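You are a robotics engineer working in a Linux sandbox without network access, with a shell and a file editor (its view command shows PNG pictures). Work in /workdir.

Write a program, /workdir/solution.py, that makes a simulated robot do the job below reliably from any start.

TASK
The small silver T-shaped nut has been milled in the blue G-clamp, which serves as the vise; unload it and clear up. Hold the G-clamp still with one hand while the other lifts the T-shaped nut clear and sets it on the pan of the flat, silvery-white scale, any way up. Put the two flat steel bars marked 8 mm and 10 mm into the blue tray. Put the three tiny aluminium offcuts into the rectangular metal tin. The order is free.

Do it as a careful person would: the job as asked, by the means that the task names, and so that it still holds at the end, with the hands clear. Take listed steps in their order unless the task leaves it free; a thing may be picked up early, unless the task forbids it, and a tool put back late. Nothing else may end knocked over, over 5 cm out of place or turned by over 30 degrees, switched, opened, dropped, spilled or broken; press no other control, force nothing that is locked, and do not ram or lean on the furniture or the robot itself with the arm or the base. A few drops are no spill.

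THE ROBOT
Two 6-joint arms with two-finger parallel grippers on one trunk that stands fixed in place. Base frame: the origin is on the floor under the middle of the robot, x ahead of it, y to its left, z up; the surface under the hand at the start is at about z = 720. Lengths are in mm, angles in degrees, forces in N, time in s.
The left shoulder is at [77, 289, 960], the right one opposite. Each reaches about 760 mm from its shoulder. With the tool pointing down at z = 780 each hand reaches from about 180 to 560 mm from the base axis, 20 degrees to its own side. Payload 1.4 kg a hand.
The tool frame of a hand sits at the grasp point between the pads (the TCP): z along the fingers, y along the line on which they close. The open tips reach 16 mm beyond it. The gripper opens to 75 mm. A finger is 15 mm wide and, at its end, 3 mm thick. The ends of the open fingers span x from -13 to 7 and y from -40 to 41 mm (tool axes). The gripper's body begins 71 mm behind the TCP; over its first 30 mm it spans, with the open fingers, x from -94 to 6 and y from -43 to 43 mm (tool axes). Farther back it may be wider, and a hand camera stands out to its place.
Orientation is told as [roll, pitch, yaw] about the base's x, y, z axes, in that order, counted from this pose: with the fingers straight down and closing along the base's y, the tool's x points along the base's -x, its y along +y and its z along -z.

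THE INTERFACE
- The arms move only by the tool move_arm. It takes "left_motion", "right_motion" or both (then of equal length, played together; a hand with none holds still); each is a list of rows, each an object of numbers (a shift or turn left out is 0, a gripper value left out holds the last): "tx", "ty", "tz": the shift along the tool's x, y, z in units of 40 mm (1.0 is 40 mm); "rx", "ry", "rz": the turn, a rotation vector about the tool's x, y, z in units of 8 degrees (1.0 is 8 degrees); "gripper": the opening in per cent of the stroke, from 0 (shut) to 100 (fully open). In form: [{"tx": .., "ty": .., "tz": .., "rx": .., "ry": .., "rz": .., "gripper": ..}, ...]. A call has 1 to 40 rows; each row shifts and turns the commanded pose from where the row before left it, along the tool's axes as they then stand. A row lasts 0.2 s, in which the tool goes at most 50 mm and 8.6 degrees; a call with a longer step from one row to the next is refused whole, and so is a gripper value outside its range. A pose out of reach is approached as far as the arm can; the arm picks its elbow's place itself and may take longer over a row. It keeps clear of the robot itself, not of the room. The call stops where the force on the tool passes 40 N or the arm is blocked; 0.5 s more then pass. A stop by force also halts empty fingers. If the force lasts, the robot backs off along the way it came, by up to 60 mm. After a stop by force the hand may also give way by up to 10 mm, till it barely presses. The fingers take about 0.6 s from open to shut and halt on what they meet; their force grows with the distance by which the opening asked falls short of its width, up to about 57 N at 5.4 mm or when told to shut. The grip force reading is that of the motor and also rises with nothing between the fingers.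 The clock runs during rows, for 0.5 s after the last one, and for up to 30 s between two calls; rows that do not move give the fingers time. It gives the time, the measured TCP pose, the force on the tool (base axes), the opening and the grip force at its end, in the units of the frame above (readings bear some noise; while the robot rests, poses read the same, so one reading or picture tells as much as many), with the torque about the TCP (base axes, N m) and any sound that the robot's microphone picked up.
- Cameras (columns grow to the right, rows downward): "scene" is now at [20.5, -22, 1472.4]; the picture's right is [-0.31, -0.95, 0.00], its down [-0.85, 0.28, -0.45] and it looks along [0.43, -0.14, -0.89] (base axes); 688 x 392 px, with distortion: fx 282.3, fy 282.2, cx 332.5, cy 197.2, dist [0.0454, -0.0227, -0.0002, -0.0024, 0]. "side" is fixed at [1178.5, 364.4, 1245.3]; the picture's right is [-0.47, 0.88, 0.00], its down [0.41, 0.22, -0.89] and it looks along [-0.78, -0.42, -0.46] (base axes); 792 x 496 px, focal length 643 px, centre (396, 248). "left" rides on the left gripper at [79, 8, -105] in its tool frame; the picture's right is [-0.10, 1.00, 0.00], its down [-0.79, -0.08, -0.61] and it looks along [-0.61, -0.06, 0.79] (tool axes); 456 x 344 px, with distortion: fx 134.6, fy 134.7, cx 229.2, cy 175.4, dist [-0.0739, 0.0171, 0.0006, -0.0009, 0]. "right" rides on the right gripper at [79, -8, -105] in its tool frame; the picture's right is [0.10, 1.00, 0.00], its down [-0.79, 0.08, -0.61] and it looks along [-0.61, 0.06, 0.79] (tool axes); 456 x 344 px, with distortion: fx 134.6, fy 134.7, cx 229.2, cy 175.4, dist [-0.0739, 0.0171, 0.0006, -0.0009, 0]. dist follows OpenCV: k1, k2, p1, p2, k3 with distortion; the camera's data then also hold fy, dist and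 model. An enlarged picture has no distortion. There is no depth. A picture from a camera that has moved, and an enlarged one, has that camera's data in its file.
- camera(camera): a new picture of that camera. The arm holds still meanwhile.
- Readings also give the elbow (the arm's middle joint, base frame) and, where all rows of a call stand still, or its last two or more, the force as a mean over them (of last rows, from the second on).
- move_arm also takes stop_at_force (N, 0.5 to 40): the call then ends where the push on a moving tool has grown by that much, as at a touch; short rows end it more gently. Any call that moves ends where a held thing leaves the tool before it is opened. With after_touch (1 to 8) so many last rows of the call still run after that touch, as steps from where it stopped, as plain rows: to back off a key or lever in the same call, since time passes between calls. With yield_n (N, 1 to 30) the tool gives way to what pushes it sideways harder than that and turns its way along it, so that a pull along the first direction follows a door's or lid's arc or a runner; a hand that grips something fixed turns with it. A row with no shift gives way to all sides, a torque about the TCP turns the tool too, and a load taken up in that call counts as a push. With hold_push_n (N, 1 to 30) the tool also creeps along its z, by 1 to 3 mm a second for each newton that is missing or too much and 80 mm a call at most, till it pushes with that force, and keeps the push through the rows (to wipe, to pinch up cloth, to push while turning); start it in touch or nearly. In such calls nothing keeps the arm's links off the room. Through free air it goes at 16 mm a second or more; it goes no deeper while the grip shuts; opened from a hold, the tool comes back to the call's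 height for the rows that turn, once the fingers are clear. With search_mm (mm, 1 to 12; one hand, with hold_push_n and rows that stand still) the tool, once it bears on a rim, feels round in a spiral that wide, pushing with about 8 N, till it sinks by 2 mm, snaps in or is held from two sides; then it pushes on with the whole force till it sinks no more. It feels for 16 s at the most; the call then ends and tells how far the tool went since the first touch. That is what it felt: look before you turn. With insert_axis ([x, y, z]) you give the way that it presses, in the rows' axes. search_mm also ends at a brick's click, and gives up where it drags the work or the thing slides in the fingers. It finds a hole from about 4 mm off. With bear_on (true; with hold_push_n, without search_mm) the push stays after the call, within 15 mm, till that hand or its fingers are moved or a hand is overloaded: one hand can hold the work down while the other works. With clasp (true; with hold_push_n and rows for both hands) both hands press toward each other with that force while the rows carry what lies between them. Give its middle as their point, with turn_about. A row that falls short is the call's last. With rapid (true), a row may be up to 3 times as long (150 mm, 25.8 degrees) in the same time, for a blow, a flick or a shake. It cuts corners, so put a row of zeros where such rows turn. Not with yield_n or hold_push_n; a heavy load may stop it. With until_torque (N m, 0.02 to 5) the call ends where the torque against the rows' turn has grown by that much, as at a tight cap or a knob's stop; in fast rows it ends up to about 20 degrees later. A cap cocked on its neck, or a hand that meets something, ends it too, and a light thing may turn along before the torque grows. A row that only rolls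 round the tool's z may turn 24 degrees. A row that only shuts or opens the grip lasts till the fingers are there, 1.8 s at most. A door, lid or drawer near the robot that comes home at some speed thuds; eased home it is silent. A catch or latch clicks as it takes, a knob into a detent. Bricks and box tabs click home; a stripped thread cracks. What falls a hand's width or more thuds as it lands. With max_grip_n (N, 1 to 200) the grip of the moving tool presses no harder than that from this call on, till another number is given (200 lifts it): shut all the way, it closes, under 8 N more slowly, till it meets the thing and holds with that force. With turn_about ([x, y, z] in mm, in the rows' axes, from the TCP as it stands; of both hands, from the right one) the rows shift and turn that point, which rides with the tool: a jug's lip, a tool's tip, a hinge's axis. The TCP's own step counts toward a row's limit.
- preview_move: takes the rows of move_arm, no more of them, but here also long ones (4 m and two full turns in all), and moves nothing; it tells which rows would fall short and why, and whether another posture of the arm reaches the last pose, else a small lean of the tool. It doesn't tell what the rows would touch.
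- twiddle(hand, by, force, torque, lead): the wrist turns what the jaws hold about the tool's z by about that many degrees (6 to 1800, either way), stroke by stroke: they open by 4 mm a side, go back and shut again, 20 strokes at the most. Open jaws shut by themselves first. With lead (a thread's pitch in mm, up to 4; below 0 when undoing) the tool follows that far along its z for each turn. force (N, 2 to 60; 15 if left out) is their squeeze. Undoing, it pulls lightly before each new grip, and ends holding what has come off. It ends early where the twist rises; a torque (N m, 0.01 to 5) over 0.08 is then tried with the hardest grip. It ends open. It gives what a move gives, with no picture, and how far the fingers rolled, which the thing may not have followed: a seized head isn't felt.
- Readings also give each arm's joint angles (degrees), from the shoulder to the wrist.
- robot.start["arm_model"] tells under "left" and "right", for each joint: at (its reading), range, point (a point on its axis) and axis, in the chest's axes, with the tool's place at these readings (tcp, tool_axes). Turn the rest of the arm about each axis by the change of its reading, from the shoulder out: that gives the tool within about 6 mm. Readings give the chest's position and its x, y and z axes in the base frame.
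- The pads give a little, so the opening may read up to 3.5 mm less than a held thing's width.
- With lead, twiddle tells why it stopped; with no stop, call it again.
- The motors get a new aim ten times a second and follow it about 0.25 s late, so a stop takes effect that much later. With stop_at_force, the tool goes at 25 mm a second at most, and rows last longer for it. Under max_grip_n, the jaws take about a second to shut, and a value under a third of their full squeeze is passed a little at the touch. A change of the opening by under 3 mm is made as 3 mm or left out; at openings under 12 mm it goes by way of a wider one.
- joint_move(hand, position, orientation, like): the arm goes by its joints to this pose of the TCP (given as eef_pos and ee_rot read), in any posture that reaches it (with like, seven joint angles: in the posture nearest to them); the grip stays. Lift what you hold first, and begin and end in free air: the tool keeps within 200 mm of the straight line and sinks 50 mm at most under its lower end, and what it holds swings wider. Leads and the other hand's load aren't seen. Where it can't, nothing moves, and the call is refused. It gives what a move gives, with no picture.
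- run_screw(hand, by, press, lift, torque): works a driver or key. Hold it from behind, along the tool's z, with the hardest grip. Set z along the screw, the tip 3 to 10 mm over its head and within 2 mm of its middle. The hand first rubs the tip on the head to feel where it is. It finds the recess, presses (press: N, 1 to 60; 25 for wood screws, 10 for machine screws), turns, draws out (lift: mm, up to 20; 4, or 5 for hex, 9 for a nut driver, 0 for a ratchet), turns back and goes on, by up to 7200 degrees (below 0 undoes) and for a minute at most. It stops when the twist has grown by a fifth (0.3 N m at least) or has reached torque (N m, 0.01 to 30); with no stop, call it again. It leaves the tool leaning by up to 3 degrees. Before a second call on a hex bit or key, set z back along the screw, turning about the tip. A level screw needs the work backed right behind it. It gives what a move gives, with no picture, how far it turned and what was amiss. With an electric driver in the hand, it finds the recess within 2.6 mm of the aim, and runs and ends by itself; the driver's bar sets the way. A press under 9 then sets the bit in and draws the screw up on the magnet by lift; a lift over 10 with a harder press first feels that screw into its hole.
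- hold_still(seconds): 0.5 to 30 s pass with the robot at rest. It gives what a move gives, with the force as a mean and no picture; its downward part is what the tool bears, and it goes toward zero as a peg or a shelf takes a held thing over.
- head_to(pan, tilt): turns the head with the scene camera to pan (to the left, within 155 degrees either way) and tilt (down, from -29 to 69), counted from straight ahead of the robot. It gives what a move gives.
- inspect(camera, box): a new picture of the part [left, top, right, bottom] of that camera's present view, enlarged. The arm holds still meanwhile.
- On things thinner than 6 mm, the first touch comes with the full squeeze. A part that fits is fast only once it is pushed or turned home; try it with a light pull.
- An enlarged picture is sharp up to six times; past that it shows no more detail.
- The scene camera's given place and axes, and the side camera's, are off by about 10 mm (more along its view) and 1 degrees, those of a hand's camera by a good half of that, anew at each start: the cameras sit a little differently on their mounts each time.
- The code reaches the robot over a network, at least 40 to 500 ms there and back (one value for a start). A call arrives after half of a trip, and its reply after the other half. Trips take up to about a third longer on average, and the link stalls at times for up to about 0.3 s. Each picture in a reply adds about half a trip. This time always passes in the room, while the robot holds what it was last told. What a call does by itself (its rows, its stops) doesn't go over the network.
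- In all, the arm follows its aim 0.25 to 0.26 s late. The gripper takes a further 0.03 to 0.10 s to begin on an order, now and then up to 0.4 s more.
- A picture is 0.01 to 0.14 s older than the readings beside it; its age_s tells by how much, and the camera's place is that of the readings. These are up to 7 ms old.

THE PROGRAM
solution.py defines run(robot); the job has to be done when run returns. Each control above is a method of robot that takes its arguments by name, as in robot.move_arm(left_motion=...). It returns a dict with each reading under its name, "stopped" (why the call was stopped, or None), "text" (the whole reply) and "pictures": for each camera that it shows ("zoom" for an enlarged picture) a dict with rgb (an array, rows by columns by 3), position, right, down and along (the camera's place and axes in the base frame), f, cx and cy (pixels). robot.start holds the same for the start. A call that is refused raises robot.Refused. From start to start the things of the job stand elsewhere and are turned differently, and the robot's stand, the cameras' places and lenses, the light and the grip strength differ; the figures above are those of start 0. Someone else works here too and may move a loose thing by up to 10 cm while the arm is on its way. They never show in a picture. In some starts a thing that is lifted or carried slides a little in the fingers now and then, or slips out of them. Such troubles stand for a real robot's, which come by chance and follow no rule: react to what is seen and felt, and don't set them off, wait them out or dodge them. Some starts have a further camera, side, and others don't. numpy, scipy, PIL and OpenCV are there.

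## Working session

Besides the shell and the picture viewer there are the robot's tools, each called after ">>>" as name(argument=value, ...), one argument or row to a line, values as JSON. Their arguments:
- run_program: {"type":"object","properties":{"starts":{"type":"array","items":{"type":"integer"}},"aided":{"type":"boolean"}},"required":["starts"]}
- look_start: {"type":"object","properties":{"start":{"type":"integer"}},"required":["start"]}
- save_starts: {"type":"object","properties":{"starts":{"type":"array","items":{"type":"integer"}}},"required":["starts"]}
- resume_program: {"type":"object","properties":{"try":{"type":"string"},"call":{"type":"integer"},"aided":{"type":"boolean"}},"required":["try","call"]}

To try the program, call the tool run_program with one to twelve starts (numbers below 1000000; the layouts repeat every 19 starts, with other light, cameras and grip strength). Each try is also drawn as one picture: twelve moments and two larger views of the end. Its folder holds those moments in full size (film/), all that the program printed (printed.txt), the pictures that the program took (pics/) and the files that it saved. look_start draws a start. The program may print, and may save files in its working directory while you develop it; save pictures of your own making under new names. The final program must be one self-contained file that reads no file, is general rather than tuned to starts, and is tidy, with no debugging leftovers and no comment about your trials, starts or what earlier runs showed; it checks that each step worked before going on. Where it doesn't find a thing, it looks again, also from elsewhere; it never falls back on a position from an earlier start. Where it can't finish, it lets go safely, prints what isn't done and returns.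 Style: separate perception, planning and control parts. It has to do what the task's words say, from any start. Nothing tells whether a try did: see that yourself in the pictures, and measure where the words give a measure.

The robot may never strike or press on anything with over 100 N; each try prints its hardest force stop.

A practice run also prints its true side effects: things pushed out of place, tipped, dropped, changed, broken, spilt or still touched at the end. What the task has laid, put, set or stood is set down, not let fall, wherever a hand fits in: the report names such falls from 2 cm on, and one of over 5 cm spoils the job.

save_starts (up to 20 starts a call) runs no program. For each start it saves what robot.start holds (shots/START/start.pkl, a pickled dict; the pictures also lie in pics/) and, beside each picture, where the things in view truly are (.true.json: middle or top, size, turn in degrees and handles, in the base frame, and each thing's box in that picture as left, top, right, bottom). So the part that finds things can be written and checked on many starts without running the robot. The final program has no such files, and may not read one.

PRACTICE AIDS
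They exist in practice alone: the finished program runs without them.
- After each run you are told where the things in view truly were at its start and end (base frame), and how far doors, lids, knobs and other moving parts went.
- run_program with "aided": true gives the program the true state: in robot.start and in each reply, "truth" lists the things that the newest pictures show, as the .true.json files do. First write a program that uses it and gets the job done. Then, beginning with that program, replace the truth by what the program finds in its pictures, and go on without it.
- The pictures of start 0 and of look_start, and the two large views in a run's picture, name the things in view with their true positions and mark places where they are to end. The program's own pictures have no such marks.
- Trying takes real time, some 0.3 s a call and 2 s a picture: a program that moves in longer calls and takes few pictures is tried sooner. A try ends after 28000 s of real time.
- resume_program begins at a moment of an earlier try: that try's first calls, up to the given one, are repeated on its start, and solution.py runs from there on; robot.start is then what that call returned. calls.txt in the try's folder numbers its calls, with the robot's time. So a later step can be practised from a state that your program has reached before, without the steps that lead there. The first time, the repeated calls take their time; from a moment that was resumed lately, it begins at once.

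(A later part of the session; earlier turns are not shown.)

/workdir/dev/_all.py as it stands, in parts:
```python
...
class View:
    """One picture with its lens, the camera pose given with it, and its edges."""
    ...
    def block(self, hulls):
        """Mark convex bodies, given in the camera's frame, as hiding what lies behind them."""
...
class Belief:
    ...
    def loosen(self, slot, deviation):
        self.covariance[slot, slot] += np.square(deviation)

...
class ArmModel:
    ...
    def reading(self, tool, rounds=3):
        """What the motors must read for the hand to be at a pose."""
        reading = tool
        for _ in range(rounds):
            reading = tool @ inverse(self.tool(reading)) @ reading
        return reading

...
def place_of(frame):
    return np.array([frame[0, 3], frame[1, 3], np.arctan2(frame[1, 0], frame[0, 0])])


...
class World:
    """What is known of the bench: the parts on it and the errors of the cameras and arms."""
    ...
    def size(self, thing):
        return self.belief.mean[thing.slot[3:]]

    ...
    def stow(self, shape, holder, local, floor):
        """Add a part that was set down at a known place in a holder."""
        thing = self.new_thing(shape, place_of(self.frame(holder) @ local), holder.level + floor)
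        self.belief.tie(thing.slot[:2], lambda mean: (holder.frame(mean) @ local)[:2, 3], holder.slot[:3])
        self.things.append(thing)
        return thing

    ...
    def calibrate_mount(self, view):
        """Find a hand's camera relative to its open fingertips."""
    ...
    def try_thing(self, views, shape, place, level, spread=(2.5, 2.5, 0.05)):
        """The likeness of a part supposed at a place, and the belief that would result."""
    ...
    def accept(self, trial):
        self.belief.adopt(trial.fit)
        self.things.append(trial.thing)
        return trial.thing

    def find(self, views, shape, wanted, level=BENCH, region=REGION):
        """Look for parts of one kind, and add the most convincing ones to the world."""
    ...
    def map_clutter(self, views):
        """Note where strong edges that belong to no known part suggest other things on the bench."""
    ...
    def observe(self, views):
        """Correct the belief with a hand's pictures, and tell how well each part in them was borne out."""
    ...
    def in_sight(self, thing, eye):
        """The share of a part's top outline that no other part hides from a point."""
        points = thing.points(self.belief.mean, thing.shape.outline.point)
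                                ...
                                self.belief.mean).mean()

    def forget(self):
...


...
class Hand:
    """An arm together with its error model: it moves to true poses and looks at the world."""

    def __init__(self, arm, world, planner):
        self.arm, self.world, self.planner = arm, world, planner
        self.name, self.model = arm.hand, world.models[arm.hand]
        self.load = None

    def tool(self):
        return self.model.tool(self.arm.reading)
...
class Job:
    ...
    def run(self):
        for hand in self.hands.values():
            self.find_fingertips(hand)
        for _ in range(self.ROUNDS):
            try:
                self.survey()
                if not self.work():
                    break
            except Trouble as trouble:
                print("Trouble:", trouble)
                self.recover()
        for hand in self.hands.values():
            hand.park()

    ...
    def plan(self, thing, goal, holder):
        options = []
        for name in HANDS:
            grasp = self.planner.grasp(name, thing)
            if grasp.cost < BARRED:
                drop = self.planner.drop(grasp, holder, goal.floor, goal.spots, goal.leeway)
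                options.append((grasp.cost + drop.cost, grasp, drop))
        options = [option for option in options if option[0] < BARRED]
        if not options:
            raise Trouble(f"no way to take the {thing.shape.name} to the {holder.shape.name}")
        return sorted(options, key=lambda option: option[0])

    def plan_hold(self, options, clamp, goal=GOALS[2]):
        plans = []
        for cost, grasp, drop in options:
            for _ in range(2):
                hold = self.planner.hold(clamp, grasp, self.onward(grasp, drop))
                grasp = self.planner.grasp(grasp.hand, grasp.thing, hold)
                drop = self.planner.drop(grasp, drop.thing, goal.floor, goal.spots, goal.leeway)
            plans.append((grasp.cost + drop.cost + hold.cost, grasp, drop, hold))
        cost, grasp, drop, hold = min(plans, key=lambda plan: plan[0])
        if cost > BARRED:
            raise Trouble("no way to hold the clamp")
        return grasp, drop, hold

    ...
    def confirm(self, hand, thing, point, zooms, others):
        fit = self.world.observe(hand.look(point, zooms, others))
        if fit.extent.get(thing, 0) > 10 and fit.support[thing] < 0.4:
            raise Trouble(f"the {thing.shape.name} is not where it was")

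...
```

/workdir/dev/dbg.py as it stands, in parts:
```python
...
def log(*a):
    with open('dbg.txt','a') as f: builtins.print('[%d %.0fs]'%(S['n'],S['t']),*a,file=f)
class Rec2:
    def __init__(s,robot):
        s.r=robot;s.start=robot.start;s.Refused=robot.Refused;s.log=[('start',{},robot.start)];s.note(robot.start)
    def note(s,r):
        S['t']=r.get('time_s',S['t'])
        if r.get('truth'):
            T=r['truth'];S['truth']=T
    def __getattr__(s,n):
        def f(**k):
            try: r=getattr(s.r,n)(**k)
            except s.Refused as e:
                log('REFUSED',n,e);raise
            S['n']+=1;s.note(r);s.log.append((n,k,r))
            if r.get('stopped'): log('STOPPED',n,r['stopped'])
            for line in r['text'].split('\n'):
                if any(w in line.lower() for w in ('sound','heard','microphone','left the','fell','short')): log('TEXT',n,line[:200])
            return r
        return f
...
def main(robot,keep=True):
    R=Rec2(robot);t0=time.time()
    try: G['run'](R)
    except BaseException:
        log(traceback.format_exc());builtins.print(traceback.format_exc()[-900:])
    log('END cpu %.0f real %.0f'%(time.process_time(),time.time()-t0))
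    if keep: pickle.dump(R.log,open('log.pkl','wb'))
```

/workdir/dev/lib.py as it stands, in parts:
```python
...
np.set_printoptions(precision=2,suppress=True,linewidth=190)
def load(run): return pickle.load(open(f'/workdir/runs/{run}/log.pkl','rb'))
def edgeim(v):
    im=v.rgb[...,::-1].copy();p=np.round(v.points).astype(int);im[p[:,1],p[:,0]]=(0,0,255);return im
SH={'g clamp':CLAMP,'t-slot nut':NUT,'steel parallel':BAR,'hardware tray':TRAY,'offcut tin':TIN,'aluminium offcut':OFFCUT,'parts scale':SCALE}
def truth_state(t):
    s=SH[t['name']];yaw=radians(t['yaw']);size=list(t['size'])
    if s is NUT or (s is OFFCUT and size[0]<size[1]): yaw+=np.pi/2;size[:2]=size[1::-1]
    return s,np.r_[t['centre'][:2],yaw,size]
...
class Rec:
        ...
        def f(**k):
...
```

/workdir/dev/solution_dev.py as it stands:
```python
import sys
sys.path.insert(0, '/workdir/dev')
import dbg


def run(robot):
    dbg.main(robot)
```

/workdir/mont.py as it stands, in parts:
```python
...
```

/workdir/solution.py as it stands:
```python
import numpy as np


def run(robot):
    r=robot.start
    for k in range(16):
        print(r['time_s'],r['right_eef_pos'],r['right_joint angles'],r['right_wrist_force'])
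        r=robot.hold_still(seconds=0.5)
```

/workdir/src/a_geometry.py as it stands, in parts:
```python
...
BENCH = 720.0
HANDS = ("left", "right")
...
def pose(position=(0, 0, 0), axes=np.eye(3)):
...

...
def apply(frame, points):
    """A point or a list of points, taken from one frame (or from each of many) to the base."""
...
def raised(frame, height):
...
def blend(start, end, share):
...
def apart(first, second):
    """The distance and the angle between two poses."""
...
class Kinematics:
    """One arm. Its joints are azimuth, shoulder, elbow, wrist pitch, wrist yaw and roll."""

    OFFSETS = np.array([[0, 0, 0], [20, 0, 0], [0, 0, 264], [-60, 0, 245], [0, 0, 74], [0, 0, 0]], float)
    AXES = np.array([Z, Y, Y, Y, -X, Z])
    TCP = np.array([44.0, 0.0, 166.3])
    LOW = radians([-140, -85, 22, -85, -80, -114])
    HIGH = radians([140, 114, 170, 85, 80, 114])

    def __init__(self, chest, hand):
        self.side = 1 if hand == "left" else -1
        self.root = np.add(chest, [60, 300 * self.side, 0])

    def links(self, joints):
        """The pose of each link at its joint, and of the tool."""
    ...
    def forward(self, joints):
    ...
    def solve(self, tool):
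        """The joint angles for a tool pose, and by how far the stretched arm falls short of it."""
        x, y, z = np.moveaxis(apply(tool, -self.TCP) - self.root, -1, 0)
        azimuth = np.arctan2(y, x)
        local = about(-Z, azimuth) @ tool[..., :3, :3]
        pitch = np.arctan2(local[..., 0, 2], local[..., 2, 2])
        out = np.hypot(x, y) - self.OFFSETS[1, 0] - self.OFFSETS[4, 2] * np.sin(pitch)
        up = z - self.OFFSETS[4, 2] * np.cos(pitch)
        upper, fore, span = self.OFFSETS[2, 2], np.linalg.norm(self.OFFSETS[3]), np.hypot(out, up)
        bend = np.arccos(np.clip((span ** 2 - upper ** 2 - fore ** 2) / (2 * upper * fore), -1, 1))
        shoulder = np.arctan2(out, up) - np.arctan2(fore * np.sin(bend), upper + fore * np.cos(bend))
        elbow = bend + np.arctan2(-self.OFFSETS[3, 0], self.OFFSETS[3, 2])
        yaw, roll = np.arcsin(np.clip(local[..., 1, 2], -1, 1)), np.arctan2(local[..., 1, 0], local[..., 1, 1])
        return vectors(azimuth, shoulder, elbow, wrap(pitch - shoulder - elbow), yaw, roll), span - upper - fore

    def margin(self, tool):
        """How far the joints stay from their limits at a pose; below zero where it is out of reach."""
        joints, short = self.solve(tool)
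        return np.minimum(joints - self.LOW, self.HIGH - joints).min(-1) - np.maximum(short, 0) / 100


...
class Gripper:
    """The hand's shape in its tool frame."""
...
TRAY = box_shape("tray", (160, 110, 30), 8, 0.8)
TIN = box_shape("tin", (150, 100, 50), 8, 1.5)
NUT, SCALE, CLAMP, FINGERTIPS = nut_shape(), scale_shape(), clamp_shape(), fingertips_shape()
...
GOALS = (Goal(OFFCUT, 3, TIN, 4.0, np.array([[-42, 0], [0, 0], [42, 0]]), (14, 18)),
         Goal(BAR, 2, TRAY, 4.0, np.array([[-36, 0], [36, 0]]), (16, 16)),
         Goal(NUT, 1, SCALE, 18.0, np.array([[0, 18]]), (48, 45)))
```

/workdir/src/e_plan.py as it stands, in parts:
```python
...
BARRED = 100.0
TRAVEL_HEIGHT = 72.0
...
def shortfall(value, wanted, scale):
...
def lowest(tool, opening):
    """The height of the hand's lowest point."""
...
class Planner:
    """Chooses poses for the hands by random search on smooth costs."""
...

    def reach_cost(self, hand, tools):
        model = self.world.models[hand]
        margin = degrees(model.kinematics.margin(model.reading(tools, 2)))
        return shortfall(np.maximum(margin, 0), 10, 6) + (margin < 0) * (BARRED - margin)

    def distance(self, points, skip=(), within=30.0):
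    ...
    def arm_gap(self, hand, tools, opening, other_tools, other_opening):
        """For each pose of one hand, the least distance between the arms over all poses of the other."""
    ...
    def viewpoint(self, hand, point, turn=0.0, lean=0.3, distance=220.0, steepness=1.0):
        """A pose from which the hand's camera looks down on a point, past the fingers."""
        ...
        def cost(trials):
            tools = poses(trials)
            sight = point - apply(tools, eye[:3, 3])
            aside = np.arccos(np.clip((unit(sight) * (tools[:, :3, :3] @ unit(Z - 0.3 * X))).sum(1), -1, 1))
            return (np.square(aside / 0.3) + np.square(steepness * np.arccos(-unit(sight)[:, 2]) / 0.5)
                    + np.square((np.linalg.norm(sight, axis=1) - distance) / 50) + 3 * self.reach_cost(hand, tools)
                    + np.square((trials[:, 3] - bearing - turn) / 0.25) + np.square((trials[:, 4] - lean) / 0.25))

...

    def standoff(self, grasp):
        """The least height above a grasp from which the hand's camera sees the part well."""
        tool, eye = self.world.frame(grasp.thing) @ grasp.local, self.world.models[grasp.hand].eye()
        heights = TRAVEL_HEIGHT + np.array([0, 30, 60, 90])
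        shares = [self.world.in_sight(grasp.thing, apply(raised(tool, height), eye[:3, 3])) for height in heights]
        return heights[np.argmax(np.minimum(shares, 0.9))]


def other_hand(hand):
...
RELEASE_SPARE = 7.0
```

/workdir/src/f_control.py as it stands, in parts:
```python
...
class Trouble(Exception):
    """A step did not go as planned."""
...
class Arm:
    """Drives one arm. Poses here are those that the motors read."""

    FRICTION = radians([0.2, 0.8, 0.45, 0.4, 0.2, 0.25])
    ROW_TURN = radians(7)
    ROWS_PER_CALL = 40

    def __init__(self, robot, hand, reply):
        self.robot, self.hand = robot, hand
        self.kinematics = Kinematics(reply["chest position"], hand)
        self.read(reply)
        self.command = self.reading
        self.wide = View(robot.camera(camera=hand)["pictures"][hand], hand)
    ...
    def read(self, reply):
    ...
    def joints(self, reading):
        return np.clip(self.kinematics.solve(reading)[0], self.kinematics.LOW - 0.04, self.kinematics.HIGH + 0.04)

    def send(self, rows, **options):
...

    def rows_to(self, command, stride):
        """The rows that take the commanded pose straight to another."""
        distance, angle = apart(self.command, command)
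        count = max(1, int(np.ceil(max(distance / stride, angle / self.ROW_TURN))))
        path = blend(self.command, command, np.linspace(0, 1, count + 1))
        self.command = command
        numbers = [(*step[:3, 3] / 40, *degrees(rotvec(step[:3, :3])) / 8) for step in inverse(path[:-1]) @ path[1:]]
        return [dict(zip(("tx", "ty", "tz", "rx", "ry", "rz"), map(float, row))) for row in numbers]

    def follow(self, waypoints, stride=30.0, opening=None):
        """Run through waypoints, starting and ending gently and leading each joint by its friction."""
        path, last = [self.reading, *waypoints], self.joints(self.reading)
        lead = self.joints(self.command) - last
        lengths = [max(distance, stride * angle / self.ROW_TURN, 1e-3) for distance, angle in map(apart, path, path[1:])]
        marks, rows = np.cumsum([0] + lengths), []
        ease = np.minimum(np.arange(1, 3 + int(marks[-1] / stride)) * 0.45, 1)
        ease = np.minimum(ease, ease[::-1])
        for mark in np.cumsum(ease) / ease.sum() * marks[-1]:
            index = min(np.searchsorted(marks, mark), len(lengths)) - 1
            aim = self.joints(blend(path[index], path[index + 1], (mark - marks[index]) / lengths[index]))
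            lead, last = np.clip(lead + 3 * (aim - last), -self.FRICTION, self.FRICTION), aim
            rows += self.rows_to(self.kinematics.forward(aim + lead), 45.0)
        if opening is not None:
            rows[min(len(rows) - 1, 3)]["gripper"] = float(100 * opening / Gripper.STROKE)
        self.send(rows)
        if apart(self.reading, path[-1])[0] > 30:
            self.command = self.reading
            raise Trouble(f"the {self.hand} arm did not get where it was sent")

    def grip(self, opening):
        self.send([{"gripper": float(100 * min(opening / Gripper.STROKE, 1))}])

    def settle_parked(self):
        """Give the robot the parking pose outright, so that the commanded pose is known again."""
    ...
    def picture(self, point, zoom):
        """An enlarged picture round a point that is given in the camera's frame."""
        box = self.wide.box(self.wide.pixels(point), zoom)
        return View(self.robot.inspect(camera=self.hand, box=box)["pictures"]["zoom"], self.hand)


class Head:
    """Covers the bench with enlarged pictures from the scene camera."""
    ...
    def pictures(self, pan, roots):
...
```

```bash
cd /workdir && cp dev/solution_dev.py solution.py && python3 - <<'E'
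p='src/a_geometry.py';s=open(p).read()
s=s.replace('''    LOW = radians([-140, -85, 22, -85, -80, -114])''','''    LOW = radians([-140, -85, 30, -85, -80, -114])''')
s=s.replace('''        """The joint angles for a tool pose, and by how far the stretched arm falls short of it."""''','''        """The joint angles for a tool pose, and by how far the arm falls short of it with its elbow still bent."""''')
s=s.replace('''        bend = np.arccos(np.clip((span ** 2 - upper ** 2 - fore ** 2) / (2 * upper * fore), -1, 1))
''','''        straight = np.arctan2(-self.OFFSETS[3, 0], self.OFFSETS[3, 2])
        longest = abs(upper + fore * np.exp(1j * (self.LOW[2] - straight)))
        bend = np.arccos(np.maximum((np.minimum(span, longest) ** 2 - upper ** 2 - fore ** 2) / (2 * upper * fore), -1))
''')
s=s.replace("elbow = bend + np.arctan2(-self.OFFSETS[3, 0], self.OFFSETS[3, 2])","elbow = bend + straight")
s=s.replace("yaw, roll), span - upper - fore","yaw, roll), span - longest")
s=s.replace("np.maximum(short, 0) / 100","np.maximum(short, 0) / 100")
open(p,'w').write(s)

p='src/e_plan.py';s=open(p).read()
s=s.replace('''        model = self.world.models[hand]
        margin = degrees(model.kinematics.margin(model.reading(tools, 2)))
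        return shortfall(np.maximum(margin, 0), 10, 6) + (margin < 0) * (BARRED - margin)
''','''        """The cost of joints near their limits at each pose and on the way up from it."""
        model = self.world.models[hand]
        readings = model.reading(tools, 2)
        margin, above = degrees(model.kinematics.margin(np.stack([readings, raised(readings, rise)])))
        return (shortfall(np.maximum(margin, 0), 12, 5) + (margin < 1e-6) * (BARRED - margin)
                + shortfall(above, 6, 4))
''').replace('def reach_cost(self, hand, tools):','def reach_cost(self, hand, tools, rise=TRAVEL_HEIGHT):')
s=s.replace('3 * self.reach_cost(hand, tools)\n','3 * self.reach_cost(hand, tools, 0)\n')
s=s.replace('''    def standoff(self, grasp):
        """The least height above a grasp from which the hand's camera sees the part well."""
        tool, eye = self.world.frame(grasp.thing) @ grasp.local, self.world.models[grasp.hand].eye()
        heights = TRAVEL_HEIGHT + np.array([0, 30, 60, 90])
        shares = [self.world.in_sight(grasp.thing, apply(raised(tool, height), eye[:3, 3])) for height in heights]
        return heights[np.argmax(np.minimum(shares, 0.9))]
''','''    def standoff(self, hand, tool, thing):
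        """The lowest safe pose above another from which the hand's camera sees a part well."""
        model = self.world.models[hand]
        poses = raised(tool, TRAVEL_HEIGHT + np.array([0, 30, 60, 90]))
        shares = [self.world.in_sight(thing, eye) for eye in apply(poses, model.eye()[:3, 3])]
        reached = model.kinematics.margin(model.reading(poses)) > 0
        return poses[np.argmax(np.minimum(shares, 0.9) * reached)]
''')
open(p,'w').write(s)

p='src/f_control.py';s=open(p).read()
a=s.index('    def follow(self');b=s.index('    def grip(self')
s=s[:a]+'''    def follow(self, waypoints, stride=30.0, opening=None, rest=1):
        """Run through waypoints, starting and ending gently and leading each joint by its friction."""
        path = np.array([self.reading, *waypoints])
        joints = self.joints(path)
        distances, angles = np.array(list(map(apart, path, path[1:]))).T
        turns = np.maximum(angles, np.abs(np.diff(joints, axis=0)).max(1))
        lengths = np.maximum(np.maximum(distances / stride, turns / self.ROW_TURN), 1e-3)
        marks, rows = np.append(0, np.cumsum(lengths)), []
        ease = np.minimum(np.arange(1, 3 + int(marks[-1] * 1.1)) * 0.35, 1)
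        ease = np.minimum(ease, ease[::-1])
        lead, last = self.joints(self.command) - joints[0], joints[0]
        for mark in np.cumsum(ease) / ease.sum() * marks[-1]:
            index = min(np.searchsorted(marks, mark), len(lengths)) - 1
            aim = self.joints(blend(path[index], path[index + 1], (mark - marks[index]) / lengths[index]))
            lead, last = np.clip(lead + 3 * (aim - last), -self.FRICTION, self.FRICTION), aim
            rows += self.rows_to(self.kinematics.forward(aim + lead))
        rows += [{"tz": 0.0} for _ in range(rest)]
        if opening is not None:
            rows[len(rows) // 2]["gripper"] = float(100 * opening / Gripper.STROKE)
        self.send(rows)
        if apart(self.reading, self.kinematics.forward(last))[0] > 30:
            raise Trouble(f"the {self.hand} arm did not get where it was sent")

'''+s[b:]
s=s.replace('def rows_to(self, command, stride):','def rows_to(self, command):').replace('max(distance / stride, angle / self.ROW_TURN))))','max(distance / 48, angle / radians(8.4)))))')
s=s.replace('ROW_TURN = radians(7)','ROW_TURN = radians(6)')
s=s.replace('self.kinematics.LOW - 0.04, self.kinematics.HIGH + 0.04','self.kinematics.LOW - 0.03, self.kinematics.HIGH + 0.03')
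s=s.replace('''        return View(self.robot.inspect(camera=self.hand, box=box)["pictures"]["zoom"], self.hand)
''','''        for _ in range(3):
            view = View(self.robot.inspect(camera=self.hand, box=box)["pictures"]["zoom"], self.hand)
            if apart(view.given, self.reading @ self.mount)[0] < 1.5:
                break
            self.read(self.robot.hold_still(seconds=0.5))
        return view
''')
open(p,'w').write(s)
E
cat > src/g_job.py <<'E'


# ======================================================================================
# The job
# ======================================================================================

class Hand:
    """An arm together with its error model: it moves to true poses and looks at the world."""

    def __init__(self, arm, world, planner):
        self.arm, self.world, self.planner = arm, world, planner
        self.name, self.model = arm.hand, world.models[arm.hand]
        self.grasp, self.parked = None, False

    def tool(self):
        return self.model.tool(self.arm.reading)

    def travel(self, goal, opening=None):
        self.parked = False
        route = self.planner.route(self.name, self.tool(), goal, self.arm.opening if opening is None else opening)
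        self.arm.follow(self.model.reading(route), opening=opening, rest=2)

    def step(self, goal, stride=12.0):
        self.arm.follow([self.model.reading(goal)], stride)

    def rise(self):
        tool = self.tool()
        height = BENCH + TRAVEL_HEIGHT - lowest(tool, self.arm.opening)
        if height > 5:
            self.step(raised(tool, height), 15)

    def park(self):
        if not self.parked:
            self.travel(self.model.tool(self.arm.parking))
            self.arm.settle_parked()
            self.parked = True

    def descend(self, goal, heights):
        """Sink to each height above a pose in turn, correcting for how the arm trails; tell what height is left."""
        trim = np.zeros(3)
        for index, height in enumerate([*heights, heights[-1], heights[-1]]):
            self.step(pose(trim) @ raised(goal, height))
            lack = (raised(goal, height) - self.tool())[:3, 3]
            trim += 0.4 * np.clip(lack, -3, 3)
            if lack[2] < -12 or (index >= len(heights) - 1 and (height > 0 or lack[2] > -2)):
                break
        return height - lack[2]

    def pinch(self, grasp):
        """Shut the fingers and make sure that something of the right width is between them."""
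        self.arm.grip(0)
        if not grasp.width - 6 < self.arm.opening < min(grasp.width + 9, grasp.opening - 4):
            self.arm.grip(grasp.opening)
            raise Trouble(f"the {self.name} hand missed the {grasp.thing.shape.name}")
        self.grasp = grasp._replace(width=self.arm.opening)

    def still_holds(self):
        return self.grasp is not None and self.arm.opening > min(self.grasp.width - 5, 6)

    def release(self):
        self.arm.grip(self.arm.opening + 2 * RELEASE_SPARE + 2)
        self.grasp = None

    def look(self, point, zooms, other):
        """Take pictures round a point, with both hands and what they carry masked out."""
        camera = self.tool() @ self.model.eye()
        views = [self.arm.picture(apply(inverse(camera), point), zoom) for zoom in zooms]
        for view in views:
            view.block([apply(inverse(camera), hull) for hand in (self, other) for hull in hand.hulls()])
        return views

    def hulls(self):
        pieces = Gripper.hulls(self.arm.opening)
        if self.grasp and self.grasp.thing.shape is not CLAMP:
            load = self.planner.load(self.grasp)
            pieces.append(load.mean(0) + 1.25 * (load - load.mean(0)))
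        return [] if self.parked else [apply(self.tool(), piece) for piece in pieces]


class Job:
    ROUNDS = 10

    def __init__(self, robot):
        reply = robot.hold_still(seconds=0.5)
        arms = {name: Arm(robot, name, reply) for name in HANDS}
        self.robot, self.head, self.world = robot, Head(robot), World(arms)
        self.planner = Planner(self.world)
        self.hands = {name: Hand(arm, self.world, self.planner) for name, arm in arms.items()}
        self.stowed = {goal.part: [] for goal in GOALS}
        self.calibrated = set()

    def other(self, hand):
        return self.hands[other_hand(hand.name)]

    def run(self):
        for hand in self.hands.values():
            self.find_fingertips(hand)
        for _ in range(self.ROUNDS):
            try:
                self.survey()
                if not self.work():
                    break
            except Trouble as trouble:
                print("Trouble:", trouble)
                self.recover()
        for hand in self.hands.values():
            hand.park()

    def find_fingertips(self, hand):
        if hand.arm.opening < Gripper.STROKE - 1:
            hand.arm.grip(Gripper.STROKE)
        return self.world.calibrate_mount(hand.arm.picture(apply(inverse(hand.arm.mount), 10 * Z), 3.0))

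    def recover(self):
        for hand in self.hands.values():
            if hand.grasp:
                hand.release()
        for hand in sorted(self.hands.values(), key=lambda hand: -hand.tool()[2, 3]):
            hand.park()

    def survey(self):
        for hand in self.hands.values():
            hand.park()
        world = self.world
        views = self.head.pictures(0, [hand.arm.kinematics.root for hand in self.hands.values()])
        world.forget()
        for shape in (SCALE, TRAY, CLAMP, TIN):
            world.find(views, shape, 1)
        for goal in GOALS[::-1]:
            wanted = goal.count - len(self.stowed[goal.part])
            if wanted:
                world.find(views, goal.part, wanted)
            for holder in world.all(goal.holder):
                for local in self.stowed[goal.part]:
                    world.stow(goal.part, holder, local, goal.floor)
        world.map_clutter(views)

    def loose(self, shape):
        return [thing for thing in self.world.all(shape) if thing.level == BENCH]

    def work(self):
        busy = False
        for goal in GOALS:
            for thing in self.loose(goal.part):
                self.calibrate()
                self.put_away(thing, goal)
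                busy = True
        return busy

    def calibrate(self):
        for hand in reversed(self.hands.values()):
            if hand.name in self.calibrated:
                continue
            self.other(hand).park()
            root = hand.arm.kinematics.root
            large = sorted((self.world.frame(thing)[:3, 3] for thing in self.world.things if thing.shape.radius > 50),
                           key=lambda point: np.linalg.norm(point - root))
            clamp = self.world.frame(self.world.all(CLAMP)[0])[:3, 3]
            side = hand.arm.kinematics.side
            for point, turn, lean in (((large[0] + large[1]) / 2, 0, 0.1), (large[0], -0.9 * side, 0.3), (clamp, 0.5 * side, 0.7)):
                hand.travel(self.planner.viewpoint(hand.name, point, turn, lean, 280, 0.3))
                self.world.observe(hand.look(point, [1.6, 2.6], self.other(hand)))
            self.calibrated.add(hand.name)

    def plan(self, thing, goal, holder):
        options = []
        for name in HANDS:
            grasp = self.planner.grasp(name, thing)
            if grasp.cost < BARRED:
                drop = self.planner.drop(grasp, holder, goal.floor, goal.spots, goal.leeway)
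                options.append((grasp.cost + drop.cost, grasp, drop))
        options = [option for option in options if option[0] < BARRED]
        if not options:
            raise Trouble(f"no way to take the {thing.shape.name} to the {holder.shape.name}")
        return sorted(options, key=lambda option: option[0])

    def plan_hold(self, options, clamp, goal=GOALS[2]):
        plans = []
        for cost, grasp, drop in options:
            for _ in range(2):
                hold = self.planner.hold(clamp, grasp, self.onward(grasp, drop))
                grasp = self.planner.grasp(grasp.hand, grasp.thing, hold)
                drop = self.planner.drop(grasp, drop.thing, goal.floor, goal.spots, goal.leeway)
            plans.append((grasp.cost + drop.cost + hold.cost, grasp, drop, hold))
        cost, grasp, drop, hold = min(plans, key=lambda plan: plan[0])
        if cost > BARRED:
            raise Trouble("no way to hold the clamp")
        return grasp, drop, hold

    def onward(self, grasp, drop):
        return self.planner.route(grasp.hand, self.planner.tool(grasp), self.planner.tool(drop), grasp.opening)

    def put_away(self, thing, goal):
        holder = self.world.all(goal.holder)[0]
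        options = self.plan(thing, goal, holder)
        (_, grasp, drop), hold = options[0], None
        if thing.shape is NUT:
            grasp, drop, hold = self.plan_hold(options, self.world.all(CLAMP)[0])
        hand, helper = self.hands[grasp.hand], self.hands[other_hand(grasp.hand)]
        if hold:
            hand.park()
            self.take(helper, hold)
            self.world.belief.loosen(hold.thing.slot[:3], [1.5, 1.5, 0.015])
            clear = self.planner.arm_gap(helper.name, helper.tool()[None], hold.opening, self.onward(grasp, drop), grasp.opening)[0]
        else:
            helper.park()
        self.take(hand, grasp)
        self.world.things.remove(thing)
        hand.rise()
        if hold and clear < 20:
            helper.release()
            helper.park()
            hold = None
        self.set_down(hand, grasp, drop, goal)
        if hold:
            hand.park()
            helper.release()
            helper.rise()

    def confirm(self, hand, thing, point, zooms):
        fit = self.world.observe(hand.look(point, zooms, self.other(hand)))
        if fit.extent.get(thing, 0) > 10 and fit.support[thing] < 0.4:
            raise Trouble(f"the {thing.shape.name} is not where it was")

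    def take(self, hand, grasp):
        point = apply(self.planner.tool(grasp), 12 * Z)
        hand.travel(self.planner.standoff(hand.name, self.planner.tool(grasp), grasp.thing), grasp.opening)
        self.confirm(hand, grasp.thing, point, [1.7, 3.4])
        hand.descend(self.planner.tool(grasp), [max(grasp.thing.shape.size[2], 27 * (grasp.thing.shape is NUT)) + 16])
        self.confirm(hand, grasp.thing, point, [2.2])
        hand.descend(self.planner.tool(grasp), [16, 7, 0])
        hand.pinch(grasp)

    def set_down(self, hand, grasp, drop, goal):
        point = apply(self.planner.tool(drop), self.planner.load(grasp).mean(0))
        hand.travel(raised(self.planner.tool(drop), TRAVEL_HEIGHT))
        self.confirm(hand, drop.thing, point, [1.5])
        hand.descend(self.planner.tool(drop), [45, 18, 7, 0])
        if not hand.still_holds():
            raise Trouble(f"the {goal.part.name} slipped")
        frame = hand.tool() @ inverse(grasp.local)
        hand.release()
        thing = self.world.stow(goal.part, drop.thing, inverse(self.world.frame(drop.thing)) @ frame, goal.floor)
        hand.step(self.planner.standoff(hand.name, hand.tool(), thing), 15)
        self.world.things.remove(thing)
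        views = hand.look(point, [1.7, 3.4], self.other(hand))
        self.world.observe(views)
        trial = self.world.try_thing(views, goal.part, place_of(frame), BENCH + goal.floor, (4, 4, 0.2))
        print("placed", goal.part.name, round(trial.likeness, 2))
        if trial.likeness > 0.4:
            frame = self.world.frame(self.world.accept(trial))
        else:
            self.world.stow(goal.part, drop.thing, inverse(self.world.frame(drop.thing)) @ frame, goal.floor)
        self.stowed[goal.part].append(inverse(self.world.frame(drop.thing)) @ frame)


def run(robot):
    Job(robot).run()
E
python3 -c "import solution"; (python3 dev/t19.py 0 2 6 > dev/o1.txt 2>&1 & python3 dev/t19.py 12 3 1 > dev/o2.txt 2>&1; wait); cat dev/o1.txt dev/o2.txt
```

```text
0 25s O l c0.2 l26 r0 s0 m13 d0.0 | O l c0.0 l21 r0 s0 m21 d0.6 | O l c0.4 l32 r0 s1 m21 d0.7 | B r c0.0 l19 r0 s0 m50 d0.1 | B r c1.2 l22 r-3 s-1 m14 d1.4 | N r c8.4 l22 r6 s2 m15 d0.0 HOLD l c10.4 l47 r25 s-31 m17 at [-30.  39.] gap 28 43
2 23s O l c7.9 l50 r-9 s1 m6 d0.4 | O l c0.0 l19 r0 s-1 m28 d0.0 | O l c0.0 l16 r0 s0 m65 d0.1 | B r c0.1 l10 r0 s0 m45 d0.1 | B r c0.1 l12 r0 s1 m33 d2.0 | N r c3.6 l7 r5 s-2 m15 d0.0 HOLD l c7.2 l42 r-25 s-2 m56 at [-15.  45.] gap 36 43
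6 24s O l c13.4 l51 r10 s22 m5 d0.4 | O r c0.2 l27 r0 s0 m15 d0.2 | O r c0.0 l18 r0 s0 m45 d0.0 | B r c0.1 l13 r0 s0 m41 d0.2 | B r c0.2 l22 r0 s0 m19 d0.3 | N r c5.5 l15 r8 s-1 m16 d0.0 HOLD l c10.3 l49 r-26 s-2 m15 at [-15.  45.] gap 34 48
12 24s O l c0.1 l23 r0 s-1 m21 d0.2 | O l c0.0 l17 r0 s1 m21 d0.0 | O l c0.0 l16 r0 s0 m17 d0.2 | B l c0.0 l21 r0 s0 m54 d0.1 | B l c10.2 l45 r-8 s-15 m8 d0.1 | N l c8.7 l21 r-3 s-24 m47 d5.7 HOLD r c20.6 l43 r25 s2 m13 at [-71. -26.] gap 31 -37
3 23s O l c2.5 l48 r2 s11 m13 d0.5 | O l c0.8 l35 r0 s-4 m16 d0.0 | O l c0.6 l25 r-2 s-2 m15 d0.2 | B r c0.2 l16 r0 s0 m14 d0.1 | B r c0.0 l14 r0 s0 m19 d2.3 | N r c9.2 l20 r8 s1 m13 d0.0 HOLD l c15.1 l16 r-26 s36 m37 at [-30.  38.] gap 27 33
1 26s O l c1.9 l48 r-2 s-3 m11 d0.5 | O l c0.0 l16 r0 s0 m43 d0.1 | O l c0.5 l34 r0 s0 m28 d0.1 | B r c0.0 l19 r0 s0 m45 d0.1 | B r c0.3 l29 r0 s0 m43 d1.8 | N r c9.9 l22 r8 s3 m12 d0.0 HOLD l c13.1 l20 r-26 s35 m42 at [-29.  38.] gap 27 32
```

>>> run_program(
  starts=[0],
  aided=true,
)

```text
start 0: the program ran to its end; ended at 418 s after 202 calls; force stops 0; side effects: none; picture: runs/014_start0/film.png
truly, at the start (base frame, mm): g clamp middle [550.0, -82.0, 733.0], turned 0.0 degrees; t-slot nut middle [602.0, -95.0, 729.0], turned -90.0 degrees; parts scale pan top [510.0, -414.0, 738.0], turned 0.0 degrees; steel parallel middle [402.0, 53.0, 725.0], turned -115.0 degrees; hardware tray middle [460.0, -247.0, 735.0], turned 0.0 degrees; steel parallel middle [597.0, -236.0, 724.0], turned -91.0 degrees; aluminium offcut middle [643.0, 269.0, 726.0], turned -75.0 degrees; offcut tin middle [539.0, 296.0, 745.0], turned 100.0 degrees; aluminium offcut middle [547.0, 82.0, 726.0], turned -79.0 degrees; aluminium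 offcut middle [591.0, 15.0, 726.0], turned 165.0 degrees; parts scale middle [510.0, -432.0, 729.0], turned 0.0 degrees; spanner middle [710.0, -182.0, 725.0], turned -78.0 degrees; parts scale tare button middle [565.0, -518.0, 739.0], slid to -0.0 (shut 0.0, open 2.0)
truly, at the end (base frame, mm): g clamp middle [551.0, -83.0, 733.0], turned 1.0 degrees; t-slot nut middle [508.0, -412.0, 747.0], turned -106.0 degrees; parts scale pan top [510.0, -414.0, 738.0], turned 0.0 degrees; steel parallel middle [423.0, -247.0, 729.0], turned -91.0 degrees; hardware tray middle [460.0, -247.0, 735.0], turned 0.0 degrees; steel parallel middle [489.0, -248.0, 728.0], turned 180.0 degrees; aluminium offcut middle [538.0, 297.0, 730.0], turned -92.0 degrees; offcut tin middle [539.0, 296.0, 745.0], turned 100.0 degrees; aluminium offcut middle [532.0, 339.0, 730.0], turned -166.0 degrees; aluminium offcut middle [550.0, 261.0, 730.0], turned 125.0 degrees
truly, parts that move: parts scale tare button slides from 0 (shut) to 2 (open) mm: -0 at the start, -0 to -0 on the way, -0 at the end
placed offcut 0.66
placed offcut 0.9
placed offcut 0.93
placed bar 0.65
placed bar 0.9
placed nut 0.77
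```

View /workdir/runs/014_start0/film.png

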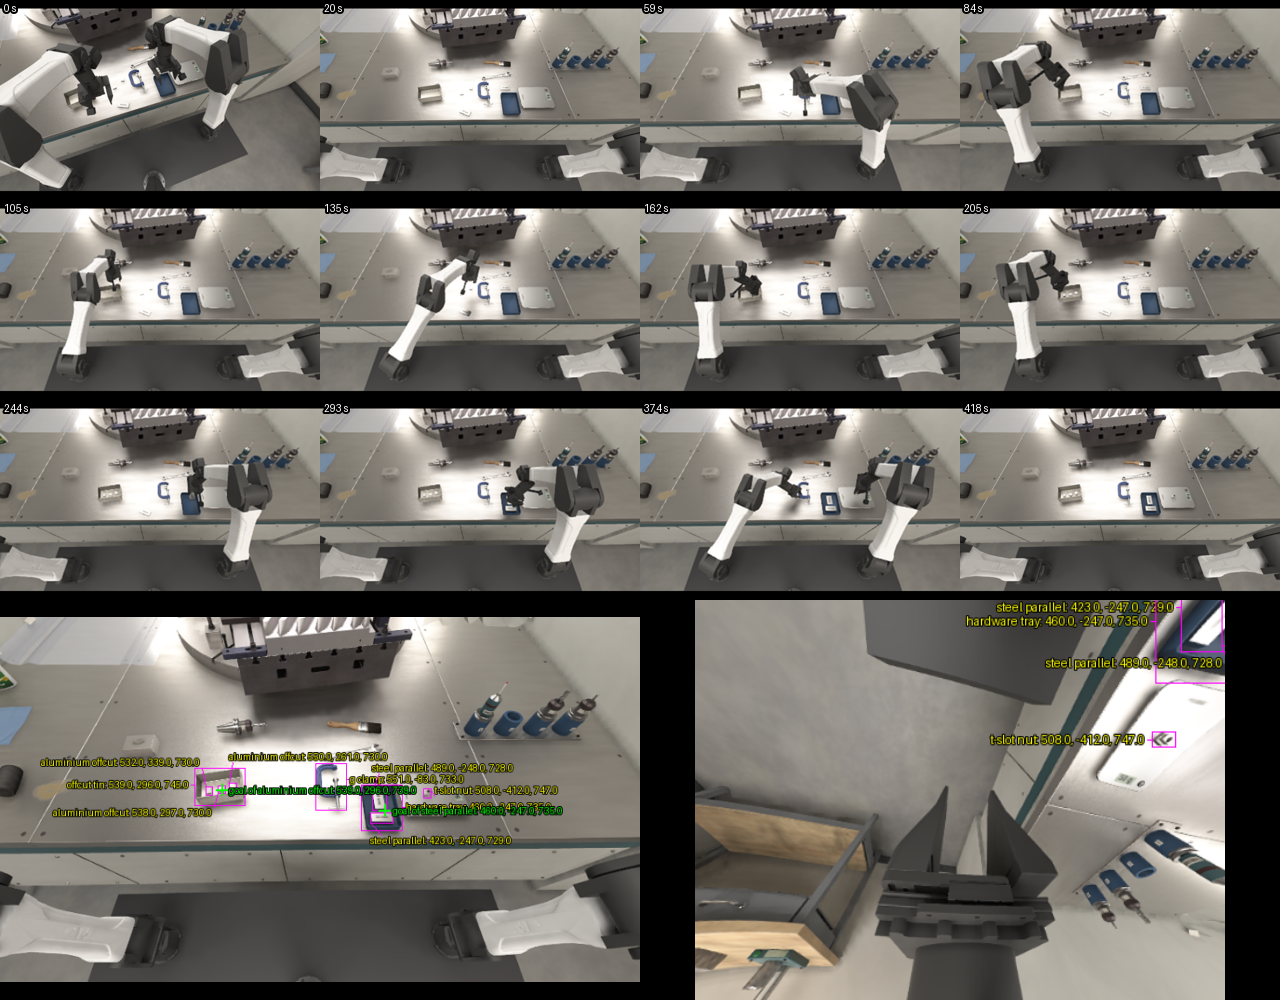

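```bash
cd /workdir && grep -n '' runs/014_start0/dbg.txt | sed -n '/TAKE bar/,$p' | cut -d: -f2- | grep -v '  step' | sed 's/([^)]*)//g' | cut -c1-170 | tail -52
```

```text
[109 225s] observe right scale 0.95/19 tray 0.66/156 clamp 0.50/127 tin 0.82/16 nut 0.70/66 bar 0.79/198 offcut 0.00/5
[111 229s] observe right tray 0.74/57 clamp 0.68/98 nut 0.74/74 bar 0.96/103
[115 236s] grip right 0 -> 34.2
[116 239s] SET tray c0.1 [32. -1.  5.]
[117 244s]  travel right to [ 485.1 -253.9  816.3] err [-5.1 -0.1 -5.1] open 34.2
[118 244s] observe right scale 0.61/86 tray 0.94/68 clamp 0.58/209 nut 0.46/47
[123 253s] grip right 50 -> 50.2
[126 255s] observe right scale 0.74/111 tray 0.98/145 clamp 0.60/212 nut 0.50/72
[126 255s] PRINT placed bar 0.65
[126 255s]   accept bar 0.65 
[126 255s] TAKE bar right c0.1 l21 r0 s1 m55 o59 w34
[127 264s]  travel right to [397.   45.5 810.8] err [ 0.9 -0.9 -1.3] open 59.2
[129 264s] observe right tin 0.74/59 bar 0.76/199 offcut 0.34/4
[131 268s] observe right tin 0.69/39 bar 0.84/102
[135 275s] grip right 0 -> 34.2
[136 278s] SET tray c2.6 [-41.   3.   6.]
[137 282s]  travel right to [ 415.1 -254.1  816.7] err [-4.  -2.4 -4.4] open 34.2
[138 282s] observe right scale 0.28/25 tray 0.96/114 clamp 0.54/160 nut 0.47/59 bar 0.73/123
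[143 291s] grip right 50 -> 50.2
[146 293s] observe right scale 0.22/23 tray 0.97/215 clamp 0.53/149 nut 0.46/65 bar 0.74/194
[146 293s] PRINT placed bar 0.9
[146 293s]   accept bar 0.90 
[147 318s]  travel right to [  60.1 -534.5  999.4] err [ 0.5 -0.3  1.4] open 50.2
[148 320s] TAKE clamp left c13.1 l49 r24 s-34 m12 o35 w21
[150 331s]  travel left to [517.7 -49.4 814.1] err [ 3.8 -0.9  0.5] open 35.8
[152 331s] observe left scale 0.85/93 tray 0.97/202 clamp 0.74/340 nut 0.87/117 bar 0.06/47 bar 0.75/51
[154 335s] observe left scale 0.85/93 tray 0.98/123 clamp 0.74/158 nut 0.91/95 bar 0.00/5 bar 0.66/10
[160 346s] grip left 0 -> 21.0
[160 346s] TAKE nut right c5.8 l20 r4 s1 m5 o46 w21
[161 354s]  travel right to [ 596.3 -101.7  812.5] err [3.4 0.9 0.6] open 46.2
[163 354s] observe right tray 0.92/12 clamp 0.82/285 nut 0.81/214
[165 358s] observe right clamp 0.83/136 nut 0.78/111
[169 364s] grip right 0 -> 21.2
[170 367s] SET scale c0.0 [-3. 19. 19.]
[171 371s]  travel right to [ 499.9 -418.6  831.5] err [-3.   0.6 -2.9] open 21.2
[172 371s] observe right scale 0.77/174 tray 0.98/66 bar 0.71/100 bar 0.95/17
[177 380s] grip right 37 -> 37.2
[180 383s] observe right scale 0.86/261 tray 0.96/56 bar 0.66/62
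[180 383s] PRINT placed nut 0.77
[180 383s]   accept nut 0.77 
[181 390s]  travel right to [  60.8 -533.5  997.6] err [ 0.4  3.5 -0.1] open 37.2
[183 393s] grip left 37 -> 36.8
[186 406s]  travel left to [ 70.  537.7 996.3] err [ 0.4 -0.8 -0. ] open 36.8
[202 409s]   accept scale 0.92 
[202 409s] find scale [ 505. -437.]
[202 409s]   accept tray 0.84 
[202 409s] find tray [ 456. -253.]
[202 409s]   accept clamp 0.90 
[202 409s] find clamp [548. -89.]
[202 409s]   accept tin 0.80 
[202 409s] find tin [538. 293.]
[202 409s] END cpu 70 real 626
```

```bash
cd /workdir && ls runs/014_start0/pics | head -12; ls runs/014_start0/pics | wc -l; du -sh runs/014_start0; python3 - <<'E'
p='/workdir/dev/dbg.py';s=open(p).read()
s=s.replace("S['n']+=1;s.note(r);s.log.append((n,k,r))","S['n']+=1;s.note(r);s.log.append((n,k,slim(r)))")
s=s.replace("class Rec2:","""def slim(r):
    r=dict(r)
    if r.get('pictures'): r['pictures']={c:dict(p,rgb=cv2.imencode('.png',p['rgb'])[1] if 0 else None) for c,p in r['pictures'].items()}
    return r
class Rec2:""")
s=s.replace("log('END cpu %.0f real %.0f'%(time.process_time(),time.time()-t0))","import resource;log('END cpu %.0f real %.0f mem %d'%(time.process_time(),time.time()-t0,resource.getrusage(0).ru_maxrss/1000))")
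open(p,'w').write(s)
p='/workdir/dev/lib.py';s=open(p).read()
s=s.replace("def load(run): return pickle.load(open(f'/workdir/runs/{run}/log.pkl','rb'))","""def load(run):
    L=pickle.load(open(f'/workdir/runs/{run}/log.pkl','rb'));files=sorted(f for f in glob.glob(f'/workdir/runs/{run}/pics/*.png') if not f.split('/')[-1].startswith('000'))
    files=iter(files)
    for i,(n,k,r) in enumerate(L):
        for c,p in (r.get('pictures') or {}).items():
            if i and p['rgb'] is None: p['rgb']=cv2.imread(next(files))[...,::-1].copy()
    return L""")
open(p,'w').write(s)
E
python3 -c "import solution"; (while true; do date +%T; free -m | sed -n 2p; ps aux | grep -c 'python'; sleep 30; done > /tmp/mem.txt 2>&1 &)
```

```text
000_left.json
000_left.png
000_right.json
000_right.png
000_scene.json
000_scene.png
000_side.json
000_side.png
002_left.json
002_left.png
003_right.json
003_right.png
174
77M	runs/014_start0
```

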